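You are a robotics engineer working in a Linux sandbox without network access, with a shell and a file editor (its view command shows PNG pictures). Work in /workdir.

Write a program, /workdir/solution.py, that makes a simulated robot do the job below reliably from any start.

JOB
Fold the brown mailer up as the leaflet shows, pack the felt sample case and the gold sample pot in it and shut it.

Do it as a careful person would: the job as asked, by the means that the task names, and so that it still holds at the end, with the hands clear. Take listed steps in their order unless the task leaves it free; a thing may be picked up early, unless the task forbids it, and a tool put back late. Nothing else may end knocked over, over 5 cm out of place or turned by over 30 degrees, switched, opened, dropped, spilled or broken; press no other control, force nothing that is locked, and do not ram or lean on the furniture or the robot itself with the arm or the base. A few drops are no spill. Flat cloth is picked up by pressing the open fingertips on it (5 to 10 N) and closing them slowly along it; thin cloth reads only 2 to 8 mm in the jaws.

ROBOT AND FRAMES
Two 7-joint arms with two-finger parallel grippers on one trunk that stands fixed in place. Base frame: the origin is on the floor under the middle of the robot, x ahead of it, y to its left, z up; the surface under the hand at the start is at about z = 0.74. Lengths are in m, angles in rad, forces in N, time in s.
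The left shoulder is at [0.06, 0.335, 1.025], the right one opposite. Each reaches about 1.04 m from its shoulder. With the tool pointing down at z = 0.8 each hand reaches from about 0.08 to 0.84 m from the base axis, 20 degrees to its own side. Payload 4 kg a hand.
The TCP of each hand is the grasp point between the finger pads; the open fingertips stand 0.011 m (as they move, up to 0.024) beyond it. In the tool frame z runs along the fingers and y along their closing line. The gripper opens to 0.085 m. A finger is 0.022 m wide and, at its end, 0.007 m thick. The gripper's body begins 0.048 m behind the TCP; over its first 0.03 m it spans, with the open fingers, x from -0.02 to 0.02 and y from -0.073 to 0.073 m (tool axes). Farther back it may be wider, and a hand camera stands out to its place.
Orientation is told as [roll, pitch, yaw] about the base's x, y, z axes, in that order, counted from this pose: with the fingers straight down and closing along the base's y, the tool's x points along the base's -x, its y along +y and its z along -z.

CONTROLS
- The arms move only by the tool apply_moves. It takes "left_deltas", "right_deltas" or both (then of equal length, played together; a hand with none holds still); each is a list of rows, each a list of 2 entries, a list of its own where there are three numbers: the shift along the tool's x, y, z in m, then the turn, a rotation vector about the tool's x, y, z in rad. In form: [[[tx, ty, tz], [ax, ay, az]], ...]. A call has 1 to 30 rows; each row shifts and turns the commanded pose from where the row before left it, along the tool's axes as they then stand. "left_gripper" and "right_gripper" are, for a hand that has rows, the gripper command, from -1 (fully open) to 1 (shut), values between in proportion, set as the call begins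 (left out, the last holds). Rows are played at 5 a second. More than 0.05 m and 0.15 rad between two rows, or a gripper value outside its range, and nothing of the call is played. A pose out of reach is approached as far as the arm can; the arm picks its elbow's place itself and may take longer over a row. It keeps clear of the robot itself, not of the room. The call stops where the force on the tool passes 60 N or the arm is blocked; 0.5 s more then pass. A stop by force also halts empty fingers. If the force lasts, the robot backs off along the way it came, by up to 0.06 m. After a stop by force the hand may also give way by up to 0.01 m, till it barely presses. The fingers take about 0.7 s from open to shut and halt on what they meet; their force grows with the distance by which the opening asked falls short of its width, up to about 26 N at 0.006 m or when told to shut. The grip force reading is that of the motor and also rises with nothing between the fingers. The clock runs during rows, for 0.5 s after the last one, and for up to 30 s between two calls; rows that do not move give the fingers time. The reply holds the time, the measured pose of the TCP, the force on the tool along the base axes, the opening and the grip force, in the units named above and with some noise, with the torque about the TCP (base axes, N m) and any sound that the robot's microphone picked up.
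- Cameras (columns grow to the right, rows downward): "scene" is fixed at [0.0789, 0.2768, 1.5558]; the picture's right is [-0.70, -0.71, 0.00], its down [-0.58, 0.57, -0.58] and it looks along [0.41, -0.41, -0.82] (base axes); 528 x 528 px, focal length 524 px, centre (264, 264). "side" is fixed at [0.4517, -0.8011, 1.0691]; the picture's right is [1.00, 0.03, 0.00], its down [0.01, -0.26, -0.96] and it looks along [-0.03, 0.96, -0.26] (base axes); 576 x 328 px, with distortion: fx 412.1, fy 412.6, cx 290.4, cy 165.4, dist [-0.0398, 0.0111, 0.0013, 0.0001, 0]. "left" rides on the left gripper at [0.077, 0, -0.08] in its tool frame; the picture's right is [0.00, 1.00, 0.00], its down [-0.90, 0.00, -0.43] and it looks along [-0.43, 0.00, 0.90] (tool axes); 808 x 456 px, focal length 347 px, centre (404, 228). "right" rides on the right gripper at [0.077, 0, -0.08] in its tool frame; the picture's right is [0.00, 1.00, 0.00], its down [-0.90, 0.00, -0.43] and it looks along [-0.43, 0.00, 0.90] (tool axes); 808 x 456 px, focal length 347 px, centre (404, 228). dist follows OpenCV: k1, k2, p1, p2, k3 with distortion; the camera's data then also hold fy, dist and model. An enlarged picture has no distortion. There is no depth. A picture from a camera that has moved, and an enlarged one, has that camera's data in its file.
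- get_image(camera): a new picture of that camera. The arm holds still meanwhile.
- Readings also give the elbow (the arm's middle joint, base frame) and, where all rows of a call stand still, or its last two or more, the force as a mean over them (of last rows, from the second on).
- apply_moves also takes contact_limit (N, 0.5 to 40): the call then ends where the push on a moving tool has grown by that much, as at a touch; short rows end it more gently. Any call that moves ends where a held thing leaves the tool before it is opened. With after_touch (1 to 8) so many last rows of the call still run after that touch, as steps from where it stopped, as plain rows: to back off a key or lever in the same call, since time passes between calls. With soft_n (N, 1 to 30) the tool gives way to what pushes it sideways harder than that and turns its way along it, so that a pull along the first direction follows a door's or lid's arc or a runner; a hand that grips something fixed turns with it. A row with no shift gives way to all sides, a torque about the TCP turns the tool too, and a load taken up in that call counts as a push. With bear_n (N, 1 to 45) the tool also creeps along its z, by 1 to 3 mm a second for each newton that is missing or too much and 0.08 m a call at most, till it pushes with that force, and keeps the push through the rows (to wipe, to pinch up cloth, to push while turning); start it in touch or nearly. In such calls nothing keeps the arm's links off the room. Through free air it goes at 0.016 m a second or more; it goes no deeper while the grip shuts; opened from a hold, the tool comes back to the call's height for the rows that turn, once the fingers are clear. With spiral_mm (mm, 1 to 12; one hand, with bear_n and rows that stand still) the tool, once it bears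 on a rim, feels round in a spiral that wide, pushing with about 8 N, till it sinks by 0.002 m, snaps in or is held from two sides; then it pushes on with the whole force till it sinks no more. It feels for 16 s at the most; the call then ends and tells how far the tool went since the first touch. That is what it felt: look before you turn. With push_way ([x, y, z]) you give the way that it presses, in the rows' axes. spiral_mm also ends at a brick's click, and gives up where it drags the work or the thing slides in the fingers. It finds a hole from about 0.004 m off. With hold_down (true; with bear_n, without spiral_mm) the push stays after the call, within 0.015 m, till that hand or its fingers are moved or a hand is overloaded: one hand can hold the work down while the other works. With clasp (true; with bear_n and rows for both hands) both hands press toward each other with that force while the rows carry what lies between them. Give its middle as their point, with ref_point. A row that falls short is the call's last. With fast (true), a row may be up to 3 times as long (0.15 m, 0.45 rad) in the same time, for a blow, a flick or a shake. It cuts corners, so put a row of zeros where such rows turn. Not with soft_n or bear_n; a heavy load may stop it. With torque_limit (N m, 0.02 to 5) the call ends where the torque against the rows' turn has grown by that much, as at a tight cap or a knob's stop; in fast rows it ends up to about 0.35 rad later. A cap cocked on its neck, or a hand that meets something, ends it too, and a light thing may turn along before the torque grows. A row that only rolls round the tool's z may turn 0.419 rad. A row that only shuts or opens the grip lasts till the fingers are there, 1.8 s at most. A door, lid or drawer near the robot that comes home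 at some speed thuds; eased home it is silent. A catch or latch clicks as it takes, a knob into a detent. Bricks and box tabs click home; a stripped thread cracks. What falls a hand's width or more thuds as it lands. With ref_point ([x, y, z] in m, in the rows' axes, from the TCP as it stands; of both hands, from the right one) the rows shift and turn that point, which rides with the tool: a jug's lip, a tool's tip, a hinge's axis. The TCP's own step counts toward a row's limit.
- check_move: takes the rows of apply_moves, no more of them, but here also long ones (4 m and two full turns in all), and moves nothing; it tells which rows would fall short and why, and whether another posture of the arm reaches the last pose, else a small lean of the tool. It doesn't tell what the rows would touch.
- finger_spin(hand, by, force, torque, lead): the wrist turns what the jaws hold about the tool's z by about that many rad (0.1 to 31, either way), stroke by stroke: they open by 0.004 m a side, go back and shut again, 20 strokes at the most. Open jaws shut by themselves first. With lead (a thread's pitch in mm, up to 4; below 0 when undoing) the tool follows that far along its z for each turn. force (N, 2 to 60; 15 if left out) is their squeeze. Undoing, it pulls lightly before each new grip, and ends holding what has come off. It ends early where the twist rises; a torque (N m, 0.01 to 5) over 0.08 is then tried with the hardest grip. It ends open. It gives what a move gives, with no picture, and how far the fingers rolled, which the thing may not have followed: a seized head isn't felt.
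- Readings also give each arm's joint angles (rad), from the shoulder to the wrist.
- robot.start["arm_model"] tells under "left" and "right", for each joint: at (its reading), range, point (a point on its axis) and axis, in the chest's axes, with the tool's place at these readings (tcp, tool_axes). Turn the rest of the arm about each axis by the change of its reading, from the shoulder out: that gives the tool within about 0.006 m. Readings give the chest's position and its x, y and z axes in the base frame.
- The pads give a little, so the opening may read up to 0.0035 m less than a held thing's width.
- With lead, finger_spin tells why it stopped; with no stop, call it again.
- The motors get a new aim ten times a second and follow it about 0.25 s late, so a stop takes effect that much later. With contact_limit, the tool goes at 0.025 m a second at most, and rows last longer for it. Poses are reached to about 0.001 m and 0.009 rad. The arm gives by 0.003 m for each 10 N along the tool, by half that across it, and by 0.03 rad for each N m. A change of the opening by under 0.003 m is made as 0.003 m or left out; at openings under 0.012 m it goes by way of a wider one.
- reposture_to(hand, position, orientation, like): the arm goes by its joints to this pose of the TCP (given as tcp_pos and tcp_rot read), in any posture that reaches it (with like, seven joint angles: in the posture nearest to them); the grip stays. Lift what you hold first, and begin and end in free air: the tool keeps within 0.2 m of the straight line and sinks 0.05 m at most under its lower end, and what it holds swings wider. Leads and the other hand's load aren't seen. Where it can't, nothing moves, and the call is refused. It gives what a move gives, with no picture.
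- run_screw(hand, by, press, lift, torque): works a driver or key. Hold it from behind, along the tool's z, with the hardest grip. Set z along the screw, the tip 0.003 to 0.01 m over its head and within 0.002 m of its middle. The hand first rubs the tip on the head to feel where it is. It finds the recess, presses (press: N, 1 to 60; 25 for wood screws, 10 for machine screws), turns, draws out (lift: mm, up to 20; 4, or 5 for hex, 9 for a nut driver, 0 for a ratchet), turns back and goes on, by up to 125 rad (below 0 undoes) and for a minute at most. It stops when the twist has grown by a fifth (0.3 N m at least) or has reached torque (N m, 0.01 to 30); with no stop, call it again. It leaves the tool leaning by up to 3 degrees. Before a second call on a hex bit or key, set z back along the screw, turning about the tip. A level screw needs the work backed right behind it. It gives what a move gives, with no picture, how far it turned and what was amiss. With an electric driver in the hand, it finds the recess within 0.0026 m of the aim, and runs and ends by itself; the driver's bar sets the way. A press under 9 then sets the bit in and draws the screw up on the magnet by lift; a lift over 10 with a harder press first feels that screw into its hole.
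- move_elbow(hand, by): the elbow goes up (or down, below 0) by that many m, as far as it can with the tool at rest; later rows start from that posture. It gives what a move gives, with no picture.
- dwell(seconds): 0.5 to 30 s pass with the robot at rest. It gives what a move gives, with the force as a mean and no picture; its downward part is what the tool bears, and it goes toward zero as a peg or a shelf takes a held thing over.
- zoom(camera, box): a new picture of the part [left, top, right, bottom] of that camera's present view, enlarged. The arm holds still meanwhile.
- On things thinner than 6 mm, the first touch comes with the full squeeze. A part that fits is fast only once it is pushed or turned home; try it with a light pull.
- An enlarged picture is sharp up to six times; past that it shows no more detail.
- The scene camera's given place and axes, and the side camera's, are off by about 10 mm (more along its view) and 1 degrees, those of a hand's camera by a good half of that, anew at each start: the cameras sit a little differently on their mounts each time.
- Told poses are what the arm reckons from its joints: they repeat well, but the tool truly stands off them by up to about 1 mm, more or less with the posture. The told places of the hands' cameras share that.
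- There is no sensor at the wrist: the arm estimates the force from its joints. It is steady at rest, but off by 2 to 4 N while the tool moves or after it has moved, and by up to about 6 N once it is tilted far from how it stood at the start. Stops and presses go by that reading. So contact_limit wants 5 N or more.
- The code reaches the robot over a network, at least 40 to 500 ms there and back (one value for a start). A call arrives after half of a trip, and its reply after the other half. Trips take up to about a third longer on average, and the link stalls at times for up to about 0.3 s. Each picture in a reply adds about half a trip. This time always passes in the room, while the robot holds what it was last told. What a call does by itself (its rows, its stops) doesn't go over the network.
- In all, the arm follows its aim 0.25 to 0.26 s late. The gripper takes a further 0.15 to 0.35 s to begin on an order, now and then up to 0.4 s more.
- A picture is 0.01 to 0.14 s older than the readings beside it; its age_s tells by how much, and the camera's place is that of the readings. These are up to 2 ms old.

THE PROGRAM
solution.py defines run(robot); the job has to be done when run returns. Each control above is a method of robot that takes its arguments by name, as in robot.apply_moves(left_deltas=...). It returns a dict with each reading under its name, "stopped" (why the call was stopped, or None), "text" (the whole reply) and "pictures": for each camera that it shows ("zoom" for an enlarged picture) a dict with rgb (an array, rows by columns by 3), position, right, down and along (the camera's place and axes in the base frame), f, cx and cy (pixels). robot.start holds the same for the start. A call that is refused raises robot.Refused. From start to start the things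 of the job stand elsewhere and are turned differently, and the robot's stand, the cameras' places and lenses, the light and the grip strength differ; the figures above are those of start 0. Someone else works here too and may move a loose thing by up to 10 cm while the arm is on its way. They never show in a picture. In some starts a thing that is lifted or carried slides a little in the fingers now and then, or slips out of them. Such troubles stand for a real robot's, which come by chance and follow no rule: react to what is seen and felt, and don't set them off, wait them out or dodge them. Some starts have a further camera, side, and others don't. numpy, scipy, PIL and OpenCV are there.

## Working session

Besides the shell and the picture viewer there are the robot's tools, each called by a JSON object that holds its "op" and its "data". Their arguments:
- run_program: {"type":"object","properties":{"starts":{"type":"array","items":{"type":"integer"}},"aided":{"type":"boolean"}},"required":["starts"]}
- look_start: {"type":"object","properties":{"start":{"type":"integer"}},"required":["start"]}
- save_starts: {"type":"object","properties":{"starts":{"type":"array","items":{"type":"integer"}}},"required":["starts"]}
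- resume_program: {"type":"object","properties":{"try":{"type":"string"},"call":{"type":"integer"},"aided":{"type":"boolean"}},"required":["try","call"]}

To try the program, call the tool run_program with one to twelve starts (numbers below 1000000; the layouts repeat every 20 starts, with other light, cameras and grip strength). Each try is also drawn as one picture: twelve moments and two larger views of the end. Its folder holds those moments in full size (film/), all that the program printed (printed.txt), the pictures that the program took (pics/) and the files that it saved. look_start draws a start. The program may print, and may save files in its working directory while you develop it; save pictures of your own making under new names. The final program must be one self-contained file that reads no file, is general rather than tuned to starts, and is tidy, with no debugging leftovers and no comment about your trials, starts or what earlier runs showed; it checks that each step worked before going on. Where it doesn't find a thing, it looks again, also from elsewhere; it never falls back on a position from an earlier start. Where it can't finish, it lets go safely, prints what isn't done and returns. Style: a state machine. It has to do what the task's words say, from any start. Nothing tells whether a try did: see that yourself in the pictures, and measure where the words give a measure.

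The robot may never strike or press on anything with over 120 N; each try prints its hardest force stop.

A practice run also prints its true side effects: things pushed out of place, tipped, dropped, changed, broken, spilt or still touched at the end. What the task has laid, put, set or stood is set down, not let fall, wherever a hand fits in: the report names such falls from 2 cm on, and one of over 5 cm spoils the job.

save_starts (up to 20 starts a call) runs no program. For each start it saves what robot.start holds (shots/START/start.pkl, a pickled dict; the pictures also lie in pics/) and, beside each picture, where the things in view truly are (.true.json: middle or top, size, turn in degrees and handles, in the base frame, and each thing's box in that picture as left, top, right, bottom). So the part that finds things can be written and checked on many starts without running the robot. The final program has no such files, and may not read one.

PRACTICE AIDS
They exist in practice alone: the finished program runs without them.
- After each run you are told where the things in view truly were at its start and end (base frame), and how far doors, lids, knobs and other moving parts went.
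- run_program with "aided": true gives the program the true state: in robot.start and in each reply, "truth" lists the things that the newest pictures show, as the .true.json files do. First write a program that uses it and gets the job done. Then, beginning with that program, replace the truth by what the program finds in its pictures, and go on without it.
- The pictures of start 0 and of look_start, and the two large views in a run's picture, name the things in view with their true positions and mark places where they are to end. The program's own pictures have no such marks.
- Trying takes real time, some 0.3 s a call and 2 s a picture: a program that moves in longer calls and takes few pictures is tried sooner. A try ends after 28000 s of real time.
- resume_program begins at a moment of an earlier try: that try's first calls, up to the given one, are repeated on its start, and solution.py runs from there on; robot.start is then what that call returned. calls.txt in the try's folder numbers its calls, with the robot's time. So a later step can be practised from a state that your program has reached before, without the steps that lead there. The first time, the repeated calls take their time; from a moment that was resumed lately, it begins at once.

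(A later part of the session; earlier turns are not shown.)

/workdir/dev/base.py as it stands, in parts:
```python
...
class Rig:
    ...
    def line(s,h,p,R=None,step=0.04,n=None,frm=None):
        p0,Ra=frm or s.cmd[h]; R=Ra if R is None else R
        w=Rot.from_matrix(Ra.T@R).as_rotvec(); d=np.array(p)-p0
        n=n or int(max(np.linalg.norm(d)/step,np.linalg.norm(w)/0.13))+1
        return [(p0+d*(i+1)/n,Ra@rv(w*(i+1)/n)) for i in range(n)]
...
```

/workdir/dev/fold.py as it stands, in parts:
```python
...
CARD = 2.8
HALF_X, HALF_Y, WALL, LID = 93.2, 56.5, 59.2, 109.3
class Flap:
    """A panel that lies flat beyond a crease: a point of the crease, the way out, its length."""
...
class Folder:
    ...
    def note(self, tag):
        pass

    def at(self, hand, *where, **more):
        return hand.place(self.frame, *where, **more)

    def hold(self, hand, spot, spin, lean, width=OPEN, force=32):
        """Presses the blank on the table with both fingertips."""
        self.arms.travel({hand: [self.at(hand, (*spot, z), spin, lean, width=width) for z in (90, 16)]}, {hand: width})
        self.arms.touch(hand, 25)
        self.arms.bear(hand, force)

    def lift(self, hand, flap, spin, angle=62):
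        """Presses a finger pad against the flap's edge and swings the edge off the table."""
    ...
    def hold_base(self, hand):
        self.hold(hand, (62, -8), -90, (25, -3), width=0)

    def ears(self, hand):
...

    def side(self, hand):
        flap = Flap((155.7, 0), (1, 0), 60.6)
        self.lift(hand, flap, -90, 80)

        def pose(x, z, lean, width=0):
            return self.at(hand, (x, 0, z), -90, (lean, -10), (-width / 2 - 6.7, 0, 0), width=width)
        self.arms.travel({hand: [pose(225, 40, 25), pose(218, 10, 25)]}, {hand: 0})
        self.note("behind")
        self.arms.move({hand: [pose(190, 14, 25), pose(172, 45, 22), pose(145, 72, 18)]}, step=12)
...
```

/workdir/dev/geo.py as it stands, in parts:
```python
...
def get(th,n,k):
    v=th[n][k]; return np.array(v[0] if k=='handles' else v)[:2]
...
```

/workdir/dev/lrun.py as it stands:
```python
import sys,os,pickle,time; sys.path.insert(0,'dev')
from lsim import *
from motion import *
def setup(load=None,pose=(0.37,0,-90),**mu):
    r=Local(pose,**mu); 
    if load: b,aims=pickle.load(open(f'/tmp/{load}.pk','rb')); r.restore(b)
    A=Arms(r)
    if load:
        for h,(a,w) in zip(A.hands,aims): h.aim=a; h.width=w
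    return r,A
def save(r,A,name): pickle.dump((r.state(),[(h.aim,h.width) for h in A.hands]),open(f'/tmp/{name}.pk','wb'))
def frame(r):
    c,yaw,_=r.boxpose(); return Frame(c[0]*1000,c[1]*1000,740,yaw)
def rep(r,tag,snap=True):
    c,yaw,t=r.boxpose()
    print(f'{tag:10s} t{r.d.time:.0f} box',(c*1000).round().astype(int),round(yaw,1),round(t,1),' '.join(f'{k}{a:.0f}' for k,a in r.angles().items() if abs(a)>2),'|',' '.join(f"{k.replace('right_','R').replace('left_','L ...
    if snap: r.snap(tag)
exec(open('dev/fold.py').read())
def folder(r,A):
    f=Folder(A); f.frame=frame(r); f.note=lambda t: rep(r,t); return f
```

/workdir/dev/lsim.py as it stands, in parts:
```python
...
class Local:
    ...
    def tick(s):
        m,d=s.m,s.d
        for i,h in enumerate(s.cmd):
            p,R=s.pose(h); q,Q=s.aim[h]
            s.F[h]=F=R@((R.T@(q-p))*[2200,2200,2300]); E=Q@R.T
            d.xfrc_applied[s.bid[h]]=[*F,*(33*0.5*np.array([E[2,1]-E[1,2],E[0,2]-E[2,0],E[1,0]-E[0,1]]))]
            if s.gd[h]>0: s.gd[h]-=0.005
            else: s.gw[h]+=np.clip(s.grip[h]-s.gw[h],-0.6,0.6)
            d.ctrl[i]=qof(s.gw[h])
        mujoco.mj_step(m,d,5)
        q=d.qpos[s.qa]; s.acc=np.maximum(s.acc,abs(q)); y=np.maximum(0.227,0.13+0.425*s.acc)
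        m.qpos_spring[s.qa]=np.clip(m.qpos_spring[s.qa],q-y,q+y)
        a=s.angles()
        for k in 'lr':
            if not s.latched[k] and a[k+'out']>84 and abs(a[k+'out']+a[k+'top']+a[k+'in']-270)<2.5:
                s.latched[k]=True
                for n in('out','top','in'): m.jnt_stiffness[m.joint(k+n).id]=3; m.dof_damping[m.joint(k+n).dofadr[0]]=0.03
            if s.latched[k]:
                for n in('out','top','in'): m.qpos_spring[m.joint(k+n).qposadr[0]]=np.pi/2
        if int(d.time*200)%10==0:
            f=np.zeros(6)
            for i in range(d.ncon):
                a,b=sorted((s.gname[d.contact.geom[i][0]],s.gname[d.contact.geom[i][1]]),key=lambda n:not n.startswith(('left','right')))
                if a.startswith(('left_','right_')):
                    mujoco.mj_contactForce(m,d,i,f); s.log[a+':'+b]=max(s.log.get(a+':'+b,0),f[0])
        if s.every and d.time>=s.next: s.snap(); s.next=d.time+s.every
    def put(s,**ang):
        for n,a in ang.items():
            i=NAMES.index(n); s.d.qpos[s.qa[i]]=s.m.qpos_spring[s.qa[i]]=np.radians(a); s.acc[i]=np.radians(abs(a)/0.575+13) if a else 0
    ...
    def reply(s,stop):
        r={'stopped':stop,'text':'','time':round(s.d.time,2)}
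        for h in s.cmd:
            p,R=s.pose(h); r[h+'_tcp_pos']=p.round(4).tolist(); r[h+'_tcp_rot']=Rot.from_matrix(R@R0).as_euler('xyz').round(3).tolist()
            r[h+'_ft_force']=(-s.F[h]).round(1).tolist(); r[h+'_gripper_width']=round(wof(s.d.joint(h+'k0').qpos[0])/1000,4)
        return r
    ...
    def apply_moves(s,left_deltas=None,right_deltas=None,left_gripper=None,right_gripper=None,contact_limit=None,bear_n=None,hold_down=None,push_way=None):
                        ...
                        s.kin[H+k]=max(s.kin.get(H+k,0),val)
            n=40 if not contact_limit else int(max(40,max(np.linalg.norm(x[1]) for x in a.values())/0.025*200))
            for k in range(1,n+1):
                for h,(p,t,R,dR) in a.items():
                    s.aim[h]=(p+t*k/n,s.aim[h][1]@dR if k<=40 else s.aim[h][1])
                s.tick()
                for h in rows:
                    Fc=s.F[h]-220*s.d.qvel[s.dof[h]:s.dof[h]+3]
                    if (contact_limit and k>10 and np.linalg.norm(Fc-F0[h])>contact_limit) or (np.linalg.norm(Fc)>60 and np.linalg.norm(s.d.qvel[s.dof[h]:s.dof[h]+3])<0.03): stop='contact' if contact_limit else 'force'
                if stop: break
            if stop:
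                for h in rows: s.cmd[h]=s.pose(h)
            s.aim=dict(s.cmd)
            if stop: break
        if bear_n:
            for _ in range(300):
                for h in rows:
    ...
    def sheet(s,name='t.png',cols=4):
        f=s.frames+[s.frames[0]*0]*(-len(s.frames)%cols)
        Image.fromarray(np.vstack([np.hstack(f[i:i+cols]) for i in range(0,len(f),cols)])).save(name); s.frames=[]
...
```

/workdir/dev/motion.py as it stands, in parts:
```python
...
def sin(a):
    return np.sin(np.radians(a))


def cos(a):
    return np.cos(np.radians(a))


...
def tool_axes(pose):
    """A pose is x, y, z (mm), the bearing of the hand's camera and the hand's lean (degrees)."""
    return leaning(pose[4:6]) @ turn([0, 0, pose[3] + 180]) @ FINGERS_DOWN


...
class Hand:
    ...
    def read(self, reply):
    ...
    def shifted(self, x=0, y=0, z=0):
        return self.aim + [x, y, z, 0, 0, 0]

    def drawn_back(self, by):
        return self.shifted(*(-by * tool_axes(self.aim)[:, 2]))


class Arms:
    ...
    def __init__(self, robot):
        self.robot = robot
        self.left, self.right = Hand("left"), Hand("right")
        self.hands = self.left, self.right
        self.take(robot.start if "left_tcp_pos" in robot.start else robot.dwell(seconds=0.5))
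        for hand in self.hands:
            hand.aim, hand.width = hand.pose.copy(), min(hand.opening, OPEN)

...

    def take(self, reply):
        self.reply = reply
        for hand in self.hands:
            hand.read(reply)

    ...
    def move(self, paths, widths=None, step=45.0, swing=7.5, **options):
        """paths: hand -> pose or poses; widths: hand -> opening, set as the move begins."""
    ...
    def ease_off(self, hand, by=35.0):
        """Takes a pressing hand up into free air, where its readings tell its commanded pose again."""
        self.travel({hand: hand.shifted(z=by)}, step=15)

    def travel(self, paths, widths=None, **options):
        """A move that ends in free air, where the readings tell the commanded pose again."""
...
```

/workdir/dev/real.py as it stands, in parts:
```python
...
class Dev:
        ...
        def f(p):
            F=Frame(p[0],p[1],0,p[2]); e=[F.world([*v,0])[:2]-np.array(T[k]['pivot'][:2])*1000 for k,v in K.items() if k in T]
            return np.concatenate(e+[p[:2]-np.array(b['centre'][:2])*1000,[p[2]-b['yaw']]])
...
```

```bash
cd /workdir; python - <<'E'
s=open('dev/motion.py').read()
s=s.replace('''    def drawn_back(''','''    def pushing(self, force):
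        """The commanded pose at which the hand, held where it is, pushes with this force (N, base axes)."""
        axes = tool_axes(self.aim)
        return self.shifted(*(axes @ (axes.T @ force / [1.5, 1.5, 2.4])))

    def drawn_back(''')
s=s.replace('''    def take(self, reply):
        self.reply = reply
''','''    def take(self, reply):
        self.reply = reply
        self.clicks += sum(line.count("click") for line in reply["text"].splitlines() if line.startswith("heard"))
''')
s=s.replace('''        self.robot = robot
        self.left''','''        self.robot, self.clicks = robot, 0
        self.left''')
open('dev/motion.py','w').write(s)
s=open('dev/fold.py').read()
s=s.replace("self.hold(hand, (62, -8), -90, (25, -3), width=0)","self.hold(hand, (32, -10), -90, (10, -3), width=0)")
s=s[:s.index("    def side(")]+'''    def park(self, hand, spin, lean=(10, 0)):
        return self.at(hand, (215, -20, 150), spin, lean, width=0)

    def roll_side(self, hand):
        self.lift(hand, Flap((159.1, -12), (1, 0), 57.2), -90, 70)

        def pose(x, z, lean, width=0):
            return self.at(hand, (x, -12, z), -90, (lean, -12), (-width / 2 - 6.7, 0, 0), width=width)
        self.arms.travel({hand: [pose(225, 40, 25), pose(218, 10, 25)]}, {hand: 0})
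        self.arms.move({hand: [pose(190, 14, 25), pose(172, 45, 22), pose(145, 72, 18)]}, step=12)
        self.arms.move({}, {hand: 72})
        self.note("spread")
        self.arms.move({hand: [pose(90, 90, 18, 72), pose(64, 84, 20, 72), pose(54, 72, 22, 72)]}, step=12)
        self.note("over")
        for inner, outer in (((60, 70), (108, 48)), ((62, 68), (95, 50)), ((70, 54), (94.6, 42)),
                             ((77, 40), (94.6, 33)), ((81, 20), (94.6, 20))):
            self.astride(hand, inner, outer)
            self.note("roll")

    def astride(self, hand, inner, outer):
        """Puts one fingertip inside the side wall and one outside it, each at its (x, z)."""
        gap = np.subtract(outer, inner)
        width, (x, z) = np.hypot(*gap), np.add(inner, outer) / 2
        lean = np.degrees(np.arctan2(-gap[1], gap[0]))
        y = np.interp(z, (20, 60), (-19, -14))
        self.arms.move({hand: self.at(hand, (x, y, z), -90, (lean, -14), width=width)}, {hand: width}, step=8)

    def seat_tabs(self, hand, helper):
        def press(x, z):
            return self.at(helper, (-x, 28, z), -90, (50, -14), (7, 0, -1), width=0)
        self.arms.ease_off(helper, 45)
        self.arms.travel({helper: [self.at(helper, (35, 0, 65), -90, (28, -10), width=0), press(10, 88), press(86, 78), press(86, 69)]})
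        resting, self.arms.clicks = press(86, 63), 0
        for force in (24, 30, 36):
            helper.aim, aim = resting, helper.aim
            goal, helper.aim = helper.pushing(self.frame.axes @ [2.5 * helper.side, 0, -force]), aim
            self.arms.move({helper: goal}, step=4)
            self.note("press")
            self.arms.move({hand: self.at(hand, (89.8, -19, 20), -90, (0, -14), width=9.6)}, {hand: 0})
            self.note("shut")
            self.astride(hand, (80.6, 20), (95, 20))
            self.note("open")
            if self.arms.clicks >= 2:
                break
        self.arms.move({helper: press(86, 72)}, step=6)
        self.arms.travel({helper: [press(60, 90), press(-20, 110), self.at(helper, (120, -10, 130), -90, (25, -8), width=0)]})
        self.arms.move({}, {hand: 26})
        self.arms.travel({hand: [hand.drawn_back(70), self.at(hand, (120, -20, 120), -90, (15, -8), width=0)]})
        self.note("free")

    def beside_lid(self, hand, x, y, z, width):
        """A hand that comes from the side, with its front finger's pad edge at (x, y) from the upright lid."""
        return self.at(hand, (x, HALF_Y + y, z), WING_SPIN, (WING_LEAN, 0), (0, -width / 2, 0), width=width)

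    def pinch_lid(self, hand):
        self.arms.travel({hand: [self.beside_lid(hand, x, -35, 128, 70) for x in (170, 75)]}, {hand: 70})
        self.arms.move({hand: self.beside_lid(hand, 66, -1.4, 128, CARD)}, {hand: 0}, step=45)

    def fold_wing(self, hand):
        def pose(x, y, width=48):
            return self.beside_lid(hand, x, y, 124, width)
        self.arms.travel({hand: [pose(175, 26), pose(112, 24)]}, {hand: 48})
        self.note("behind")
        self.arms.move({hand: [pose(114, 0), pose(106, -22), pose(86, -36), pose(66, -36), pose(52, -30)]}, step=10)
        self.note("swept")
        self.arms.move({hand: pose(50, -4, 5)}, {hand: 0}, step=45)
        self.arms.move({hand: [hand.aim] * 3})
        self.note("flat")

    def leave_wing(self, hand):
        def pose(x, y, width):
            return self.beside_lid(hand, x, y, 124, width)
        self.arms.move({hand: [pose(56, -30, 48), pose(80, -36, 48), pose(170, -30, 48)]}, {hand: 48}, step=15)
        self.note("left wing")

    def fold_tuck(self, hand):
        def pose(angle, radius=36):
            return self.beside_lid(hand, 55, 8 * cos(angle) - radius * sin(angle), 170 + radius * cos(angle) + 13 * sin(angle), 0)
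        self.arms.travel({hand: [self.beside_lid(hand, x, 30, 205, 0) for x in (170, 55)]}, {hand: 0})
        self.note("behind")
        self.arms.move({hand: [pose(a) for a in range(0, 106, 15)]}, step=12)
        self.note("tuck")
        self.arms.move({hand: [pose(70, 42), pose(30, 45), self.beside_lid(hand, 170, 0, 215, 0)]}, step=25)
        self.note("tuck rest")


WING_SPIN, WING_LEAN = -180, 72
'''
open('dev/fold.py','w').write(s)
s=open('dev/lsim.py').read()
s=s.replace("and abs(a[k+'out']+a[k+'top']+a[k+'in']-270)<2.5:\n                s.latched[k]=True","and a[k+'top']>80 and abs(a[k+'out']+a[k+'top']+a[k+'in']-270)<2.5:\n                s.latched[k]=True; s.heard='heard: click, click'")
s=s.replace("r={'stopped':stop,'text':'','time':round(s.d.time,2)}","r={'stopped':stop,'text':getattr(s,'heard',''),'time':round(s.d.time,2)}; s.heard=''")
s=s.replace("stop='contact' if contact_limit else 'force'","stop='contact' if contact_limit else 'force passed its limit'")
s=s.replace("s.F[h]=F=R@((R.T@(q-p))*[2200,2200,2300])","s.F[h]=F=R@((R.T@(q-p))*[1700,1700,2300])")
open('dev/lsim.py','w').write(s)
E
cat > dev/l2.py <<'E'
from lrun import *
import sys
r,A=setup(pose=(float(sys.argv[1]),float(sys.argv[2]),float(sys.argv[3]))); L,R=A.hands; f=folder(r,A)
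r.put(front=86,back=85,tuck=15,rfe=-40,lfe=-40,rbe=-38,lbe=-38)
r.views=[(15,20)]; r.kw=dict(scale=1100,at=(0,0,90))
A.move({R:f.park(R,-125),L:f.park(L,-90)})
try:
  for h,o in((R,L),(L,R)):
    A.move({o:f.at(o,(32,-15,120),-90,(10,-3))},{o:0})
    f.frame=frame(r); f.hold_base(o); f.ears(h); f.note('ears'); f.roll_side(h); f.seat_tabs(h,o)
  A.move({R:f.park(R,-90),L:f.park(L,-90)}); save(r,A,'sides')
finally: r.sheet(cols=6)
E
python dev/l2.py 0.46 0 -90 | cut -c1-250
```

```text
ear start  t10 box [460   0 741] -90.0 0.0 front86 back85 tuck15 rfe-40 rbe-38 lfe-40 lbe-38 | Lpad0:base=33 
front ear  t13 box [460   0 741] -89.9 0.0 front87 back84 tuck15 rfe138 rbe-38 lfe-40 lbe-38 | Lpad0:base=33 Rfoll0:rfe=1 Rpad0:rfe=2 Rback0:rfe=2 
ear start  t16 box [460   0 741] -89.9 0.0 front86 back84 tuck15 rfe73 rbe-38 lfe-40 lbe-38 | Lpad0:base=33 Rpad0:rfe=2 Rback0:rfe=0 
back ear   t19 box [460   0 741] -90.0 0.0 front86 back89 tuck15 rfe73 rbe133 lfe-40 lbe-38 | Lpad0:base=33 Rpad1:rbe=2 Rpad0:rbe=3 
ears       t21 box [460   0 741] -90.0 0.0 front86 back85 tuck15 rfe73 rbe71 lfe-40 lbe-38 | Lpad0:base=33 Rpad0:rbe=2 
lifted     t28 box [460   1 741] -89.8 0.0 front83 back82 tuck15 rfe85 rbe84 rout64 rtop-6 rin-69 lfe-40 lbe-38 | Lpad0:base=38 Rpad1:table=22 Rpad1:rin=5 Rpad0:rout=2 Rback0:rfe=0 Rpad0:rfe=2 
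spread     t35 box [461   2 741] -88.9 0.0 front83 back83 tuck15 rfe87 rbe87 rout77 rtop9 lfe-40 lbe-38 | Lpad0:base=38 Rpad1:rin=2 Rback0:rin=2 Rfoll0:rin=5 
over       t36 box [462   2 741] -88.6 0.0 front84 back84 tuck15 rfe88 rbe88 rout82 rtop12 rin86 lfe-40 lbe-38 | Lpad0:base=38 Rback0:rin=1 Rpad0:rin=2 
roll       t37 box [462   3 741] -88.4 0.0 front84 back84 tuck15 rfe87 rbe86 rout71 rtop11 rin95 lfe-40 lbe-38 | Lpad0:base=38 Rpad0:rin=1 
roll       t38 box [462   3 741] -88.4 0.0 front85 back84 tuck15 rfe89 rbe89 rout87 rtop8 rin88 lfe-40 lbe-38 | Lpad0:base=37 Rpad1:rout=5 Rpad0:rin=2 
roll       t39 box [462   3 741] -88.3 0.0 front85 back84 tuck15 rfe89 rbe89 rout86 rtop12 rin115 lfe-40 lbe-38 | Lpad0:base=35 Rpad1:rout=8 Rpad0:rin=5 
roll       t40 box [462   3 741] -88.3 0.0 front85 back84 tuck15 rfe89 rbe89 rout89 rtop22 rin134 lfe-40 lbe-38 | Lpad0:base=38 Rpad1:rout=7 Rpad0:rin=3 
roll       t41 box [462   3 741] -88.3 0.0 front85 back84 tuck15 rfe90 rbe90 rout90 rtop39 rin133 lfe-40 lbe-38 | Lpad0:base=37 Rpad0:rin=5 Rpad1:rout=8 
press      t47 box [462   1 741] -88.2 0.0 front85 back85 tuck15 rfe89 rbe89 rout89 rtop86 rin89 lfe-40 lbe-38 | Lpad0:base=28 Rpad0:rin=3 Rpad1:rout=2 Lpad0:rtop=15 Lpad0:rin=11 Lpad1:rtop=5 
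shut       t48 box [463   1 741] -89.2 0.0 front85 back85 tuck15 rfe89 rbe89 rout89 rtop92 rin89 lfe-40 lbe-38 | Rpad1:rout=25 Lpad0:rtop=7 Lpad1:rtop=6 Lpad0:rin=12 Rpad0:rin=27 
open       t48 box [464   1 742] -89.3 0.2 front85 back85 tuck15 rfe89 rbe89 rout89 rtop92 rin89 lfe-40 lbe-38 | Rpad1:rout=13 Lpad0:rtop=3 Lpad1:rtop=2 Lpad0:rin=10 Rpad0:rin=25 Lpad1:rin=6 
press      t49 box [464   1 742] -89.4 0.3 front85 back85 tuck15 rfe89 rbe89 rout89 rtop92 rin89 lfe-40 lbe-38 | Rpad1:rout=0 Lpad0:rtop=1 Lpad1:rtop=1 Lpad0:rin=10 Lpad1:rin=9 
shut       t50 box [464   0 742] -89.8 0.1 front85 back85 tuck15 rfe89 rbe89 rout89 rtop92 rin89 lfe-40 lbe-38 | Rpad1:rout=25 Lpad0:rin=10 Lpad1:rin=10 Lpad0:rtop=1 Lpad1:rtop=1 Rpad0:rin=25 
open       t50 box [464   0 743] -89.9 1.2 front85 back85 tuck15 rfe89 rbe89 rout89 rtop91 rin89 lfe-40 lbe-38 | Rpad1:rout=26 Lpad0:rin=9 Lpad1:rin=14 Rpad0:rin=25 Lpad1:rtop=1 
press      t51 box [465  -2 741] -90.4 0.0 front85 back85 tuck15 rfe89 rbe89 rout89 rtop91 rin90 lfe-40 lbe-38 | Rpad1:rout=3 Lpad1:rin=17 
shut       t52 box [465  -1 741] -90.2 0.0 front85 back84 tuck15 rfe90 rbe90 rout90 rtop91 rin90 lfe-40 lbe-38 | Rpad1:rout=31 Lpad1:rin=5 Rpad0:rin=24 
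open       t53 box [466  -2 741] -91.1 0.0 front85 back84 tuck15 rfe89 rbe89 rout90 rtop90 rin90 lfe-40 lbe-38 | Rpad1:rout=26 Lpad1:rin=4 Rpad0:rin=23 
free       t58 box [478  -3 741] -98.2 0.0 front86 back84 tuck15 rfe90 rbe90 rout90 rtop90 rin90 lfe-40 lbe-38 | Rpad1:rout=1 Lpad1:rin=1 
ear start  t67 box [477  -4 741] -98.0 0.0 front86 back84 tuck15 rfe89 rbe89 rout89 rtop90 rin90 lfe-40 lbe-38 | Rcoup1:rtop=4 Rpad1:base=31 
front ear  t70 box [477  -4 741] -98.1 0.0 front90 back84 tuck15 rfe89 rbe89 rout89 rtop90 rin90 lfe138 lbe-38 | Rpad1:base=31 Rcoup1:rtop=1 Lfoll1:lfe=1 Lpad1:lfe=2 Lback1:lfe=2 
ear start  t73 box [477  -4 741] -98.1 0.0 front88 back84 tuck15 rfe89 rbe89 rout89 rtop90 rin90 lfe73 lbe-38 | Rpad1:base=31 Lpad1:lfe=1 Rcoup1:rtop=1 Lback1:lfe=0 
back ear   t76 box [477  -4 741] -98.0 0.0 front88 back88 tuck15 rfe89 rbe89 rout89 rtop90 rin90 lfe73 lbe133 | Rpad1:base=31 Rcoup1:rtop=1 Lpad0:lbe=5 Lpad1:lbe=2 
ears       t77 box [477  -4 741] -98.0 0.0 front88 back86 tuck15 rfe89 rbe89 rout89 rtop90 rin90 lfe73 lbe70 | Rpad1:base=31 Lpad1:lbe=2 Rcoup1:rtop=1 
lifted     t85 box [477  -4 741] -98.0 0.0 front82 back81 tuck15 rfe89 rbe89 rout90 rtop90 rin90 lfe84 lbe83 lout63 ltop-5 lin-69 | Rpad1:base=33 Rcoup1:rtop=1 Lpad0:table=5 Lpad0:lin=8 Lpad1:lout=1 Lpad1:lfe=1 
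spread     t91 box [477  -4 741] -97.9 0.0 front82 back81 tuck15 rfe89 rbe89 rout90 rtop90 rin90 lfe87 lbe87 lout77 ltop9 | Rpad1:base=33 Lpad0:lin=2 Rcoup1:rtop=1 Lback1:lin=1 Lfoll1:lin=3 
over       t93 box [477  -4 741] -97.9 0.0 front82 back81 tuck15 rfe89 rbe89 rout90 rtop90 rin90 lfe89 lbe89 lout89 ltop12 lin80 | Rpad1:base=33 Rcoup1:rtop=0 Lback1:lin=1 Lpad1:lin=2 
roll       t94 box [477  -4 741] -97.9 0.0 front82 back81 tuck15 rfe89 rbe89 rout90 rtop90 rin90 lfe87 lbe87 lout76 ltop12 lin91 | Rpad1:base=32 Rcoup1:rtop=0 Lpad1:lin=1 
roll       t95 box [477  -4 741] -97.9 0.0 front82 back81 tuck15 rfe89 rbe89 rout90 rtop90 rin90 lfe89 lbe89 lout88 ltop10 lin87 | Rpad1:base=33 Rcoup1:rtop=0 Lpad1:lin=1 Lpad0:lout=2 
roll       t96 box [477  -4 741] -97.9 0.0 front83 back81 tuck15 rfe89 rbe89 rout90 rtop90 rin90 lfe89 lbe89 lout89 ltop15 lin112 | Rpad1:base=36 Lpad1:lin=2 Lpad0:lout=7 
roll       t96 box [477  -4 741] -97.8 0.0 front83 back82 tuck15 rfe90 rbe89 rout90 rtop90 rin90 lfe89 lbe89 lout90 ltop22 lin134 | Rpad1:base=37 Rcoup1:rtop=1 Lpad0:lout=3 Lpad1:lin=2 
roll       t98 box [477  -4 741] -97.8 0.0 front83 back82 tuck15 rfe90 rbe89 rout90 rtop90 rin90 lfe90 lbe90 lout90 ltop41 lin131 | Rpad1:base=36 Rcoup1:rtop=1 Lpad1:lin=6 Lpad0:lout=4 
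press      t104 box [475  -3 741] -97.2 0.0 front83 back82 tuck15 rfe90 rbe90 rout90 rtop90 rin90 lfe89 lbe89 lout89 ltop76 lin100 | Rpad1:base=30 Lpad1:lin=2 Lpad0:lout=3 Rpad1:lin=9 Rpad0:lin=9 
shut       t104 box [473  -1 741] -97.9 0.1 front83 back83 tuck15 rfe90 rbe90 rout90 rtop90 rin90 lfe89 lbe89 lout90 ltop70 lin110 | Lpad0:lout=25 Lpad1:lin=21 Rpad0:lin=8 Rpad1:lin=8 
open       t105 box [474  -2 741] -97.3 0.0 front83 back83 tuck15 rfe90 rbe90 rout90 rtop90 rin90 lfe89 lbe89 lout89 ltop69 lin105 | Lpad0:lout=24 Lpad1:lin=13 Rpad0:lin=15 
press      t106 box [475  -1 741] -96.7 0.0 front83 back83 tuck15 rfe90 rbe90 rout90 rtop90 rin90 lfe89 lbe89 lout89 ltop56 lin117 | Lpad0:lout=3 Lpad1:lin=0 Rpad0:lin=16 
shut       t106 box [473  -1 742] -97.9 0.2 front83 back83 tuck15 rfe90 rbe90 rout90 rtop90 rin90 lfe90 lbe90 lout90 ltop53 lin127 | Lpad0:lout=25 Lpad1:lin=21 Rpad0:lin=7 
open       t107 box [475  -1 741] -97.0 0.0 front83 back83 tuck15 rfe90 rbe90 rout90 rtop90 rin90 lfe89 lbe89 lout90 ltop50 lin122 | Lpad0:lout=16 Lpad1:lin=21 Rpad0:lin=5 
press      t108 box [475  -1 741] -96.7 0.0 front83 back83 tuck15 rfe90 rbe90 rout90 rtop90 rin90 lfe89 lbe89 lout90 ltop51 lin121 | Lpad0:lout=2 Lpad1:lin=0 Rpad0:lin=4 
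shut       t108 box [473  -2 742] -97.9 0.1 front83 back83 tuck15 rfe90 rbe90 rout90 rtop90 rin90 lfe90 lbe90 lout90 ltop52 lin128 | Lpad0:lout=24 Lpad1:lin=18 Rpad0:lin=5 
open       t109 box [475  -1 741] -96.8 0.0 front83 back83 tuck15 rfe90 rbe90 rout90 rtop90 rin90 lfe89 lbe89 lout90 ltop50 lin122 | Lpad0:lout=17 Lpad1:lin=18 Rpad0:lin=6 
free       t115 box [455  39 827] -105.2 29.1 front83 back83 lid-3 tuck15 rfe90 rbe90 rout90 rtop90 rin90 lfe89 lbe89 lout88 ltop46 lin112 | Lpad0:lout=4 Lpad1:lin=3 Rpad0:lin=3 Lknuckle1:front=2 
```

```bash
cd /workdir; cat dev/lay.py dev/geo.py dev/rect2.py; python dev/lay.py; ls -la *.png; python - <<'E'
import json,glob,numpy as np
for n in range(20):
    T={}
    for f in glob.glob(f'shots/{n}/**/*.true.json',recursive=True):
        j=json.load(open(f)); j=j if isinstance(j,list) else j.get('things',j)
        for t in j: T[t['name']]=t
    g=lambda k:(T[k]['centre'][:2],T[k].get('yaw')) if k in T else None
    print(n,g('brown mailer'),g('felt sample case'),g('gold sample pot'),[k for k in T if 'mailer' not in k and 'sample' not in k])
E
```

```text
import pickle,numpy as np,cv2,json,glob
from PIL import Image
S=380
def rect(p,z=0.74):
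    Y,X=np.meshgrid(np.arange(0.55,-0.55,-1/S),np.arange(0.9,0.15,-1/S))
    P=np.stack([X,Y,0*X+z],-1)-p['position']; d=P@p['along']
    u=P@p['right']/d*p['f']+p['cx']-0.5; v=P@p['down']/d*p['f']+p['cy']-0.5
    u[d<=0]=-9
    return cv2.remap(p['rgb'],u.astype('f'),v.astype('f'),cv2.INTER_LINEAR)
ims=[]
for s in range(20):
    st=pickle.load(open(f'shots/{s}/start.pkl','rb'))
    o=rect(st['pictures']['scene']); o=np.clip(o*(150/np.median(o[o>0])),0,255).astype('uint8')
    px=lambda x,y:(int((0.55-y)*S),int((0.9-x)*S))
    for x in(0.3,0.7): cv2.line(o,px(x,0.55),px(x,-0.55),(0,255,255),1)
    for y in(-0.22,0.22): cv2.line(o,px(0.3,y),px(0.7,y),(0,255,255),1)
    for f in glob.glob(f'shots/{s}/pics/*.true.json'):
        for t in json.load(open(f))['things']:
            if t['name'] in('felt sample case','gold sample pot'): cv2.circle(o,px(*t['centre'][:2]),12,(255,0,255),1)
    cv2.putText(o,str(s),(4,16),0,0.6,(255,255,0),2); ims.append(o)
Image.fromarray(np.vstack([np.hstack(ims[i:i+4]) for i in range(0,20,4)])).save('t.png')
import json,glob,numpy as np,collections
from scipy.optimize import least_squares
S=[]
for s in range(20):
    th={}
    for f in glob.glob(f'shots/{s}/pics/*.true.json'):
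        for t in json.load(open(f))['things']: th[t['name'].replace('brown mailer ','')]=t
    S.append(th)
keys=sorted({(n,k) for th in S for n,t in th.items() if 'pivot' in t for k in('pivot','centre','handles') if k in t})
poses=[np.array([*th['brown mailer']['centre'][:2],np.radians(th['brown mailer']['yaw'])]) for th in S]
def get(th,n,k):
    v=th[n][k]; return np.array(v[0] if k=='handles' else v)[:2]
for it in range(10):
    M={}
    for n,k in keys:
        L=[]
        for th,p in zip(S,poses):
            if n in th:
                d=get(th,n,k)-p[:2]; c,s=np.cos(p[2]),np.sin(p[2]); L.append([c*d[0]+s*d[1],-s*d[0]+c*d[1]])
        M[n,k]=(np.mean(L,0),np.std(L,0),len(L))
    for i,th in enumerate(S):
        def f(p):
            c,s=np.cos(p[2]),np.sin(p[2]); R=np.array([[c,-s],[s,c]])
            return np.concatenate([p[:2]+R@M[n,k][0]-get(th,n,k) for n,k in keys if n in th]+[p[:2]-th['brown mailer']['centre'][:2]])
        poses[i]=least_squares(f,poses[i]).x
for k,v in M.items(): print(k,np.round(v[0]*1000,1),np.round(v[1]*1000,1),v[2])
np.save('dev/true_poses.npy',np.array(poses))
names=collections.Counter(n for th in S for n in th); print(names)
import pickle,numpy as np,cv2
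from PIL import Image
pics=pickle.load(open('runs/019_start0/tops.pkl','rb'))
tp=np.load('dev/true_poses.npy')[0]
p=pics[4]
# homography from known features: slot centres etc. fitted via camera model refinement by hand
def rect(p,c,a,z=0.7428,x0=-0.02,x1=0.23,y0=-0.13,y1=0.29,s=4000):
    X,Y=np.meshgrid(np.arange(x0,x1,1/s),np.arange(y1,y0,-1/s))
    P=np.stack([c[0]+X*np.cos(a)-Y*np.sin(a),c[1]+X*np.sin(a)+Y*np.cos(a),0*X+z],-1)-p['position']
    d=P@p['along']
    u=P@p['right']/d*p['f']+p['cx']-0.5; v=P@p['down']/d*p['f']+p['cy']-0.5
    o=cv2.remap(p['rgb'],u.astype('f'),v.astype('f'),cv2.INTER_CUBIC)
    for x in np.arange(0,0.23,0.02):
        cv2.putText(o,f'{x*1000:.0f}',(int((x-x0)*s)-12,o.shape[0]-8),0,0.45,(255,255,0),1)
    for y in np.arange(-0.12,0.29,0.02):
        cv2.putText(o,f'{y*1000:.0f}',(12,int((y1-y)*s)+4),0,0.45,(255,255,0),1)
    for x in np.arange(0,0.23,0.02):
      for y in np.arange(-0.12,0.29,0.02):
        cv2.circle(o,(int((x-x0)*s),int((y1-y)*s)),1,(255,255,0),-1)
    return o
Image.fromarray(np.hstack([rect(pics[4],tp[:2],tp[2]),rect(pics[0],tp[:2],tp[2],x1=0.17)])).save('t.png')
-rw-r--r-- 1 agent agent 4396706 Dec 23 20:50 m0.png
-rw-r--r-- 1 agent agent 3218123 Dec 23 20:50 m1.png
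-rw-r--r-- 1 agent agent 3047384 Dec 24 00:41 t.png
0 ([0.378, -0.091], -81.0) ([0.473, 0.232], 121.0) ([0.528, -0.282], -175.0) []
1 ([0.432, 0.022], -53.0) ([0.64, 0.287], 163.0) ([0.531, -0.24], -29.0) []
2 ([0.383, 0.05], -116.0) ([0.542, 0.289], 125.0) ([0.633, -0.182], 118.0) []
3 ([0.463, 0.006], -63.0) ([0.538, 0.293], -128.0) ([0.429, -0.277], 36.0) []
4 ([0.415, -0.025], -116.0) ([0.686, 0.257], 133.0) ([0.534, -0.29], 17.0) []
5 ([0.488, 0.148], -151.0) ([0.475, 0.422], -62.0) ([0.529, -0.218], -106.0) []
6 ([0.371, -0.069], -55.0) ([0.435, 0.228], -68.0) ([0.605, -0.263], -4.0) []
7 ([0.355, -0.041], -76.0) ([0.427, 0.255], 10.0) ([0.643, -0.227], -121.0) []
8 ([0.408, -0.025], -69.0) ([0.363, 0.251], -87.0) ([0.288, -0.275], 13.0) []
9 ([0.5, 0.041], -124.0) ([0.378, 0.26], -16.0) ([0.423, -0.209], -97.0) []
10 ([0.403, -0.023], -57.0) ([0.456, 0.281], -84.0) ([0.414, -0.253], -86.0) []
11 ([0.409, 0.033], -64.0) ([0.542, 0.312], -83.0) ([0.489, -0.285], 68.0) []
12 ([0.422, -0.026], -71.0) ([0.457, 0.21], -44.0) ([0.309, -0.205], 91.0) []
13 ([0.432, 0.033], -78.0) ([0.355, 0.298], -63.0) ([0.47, -0.259], -22.0) []
14 ([0.466, -0.018], -97.0) ([0.491, 0.345], 49.0) ([0.426, -0.306], 153.0) []
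15 ([0.425, -0.057], 8.0) ([0.584, 0.262], -128.0) ([0.338, -0.278], -19.0) []
16 ([0.357, -0.049], -80.0) ([0.481, 0.205], -21.0) ([0.504, -0.346], 149.0) []
17 ([0.455, -0.051], -60.0) ([0.433, 0.269], -105.0) ([0.542, -0.315], 82.0) []
18 ([0.368, 0.025], -118.0) ([0.583, 0.209], -159.0) ([0.372, -0.242], -160.0) []
19 ([0.463, 0.068], -67.0) ([0.516, 0.362], 41.0) ([0.634, -0.088], 35.0) []
```

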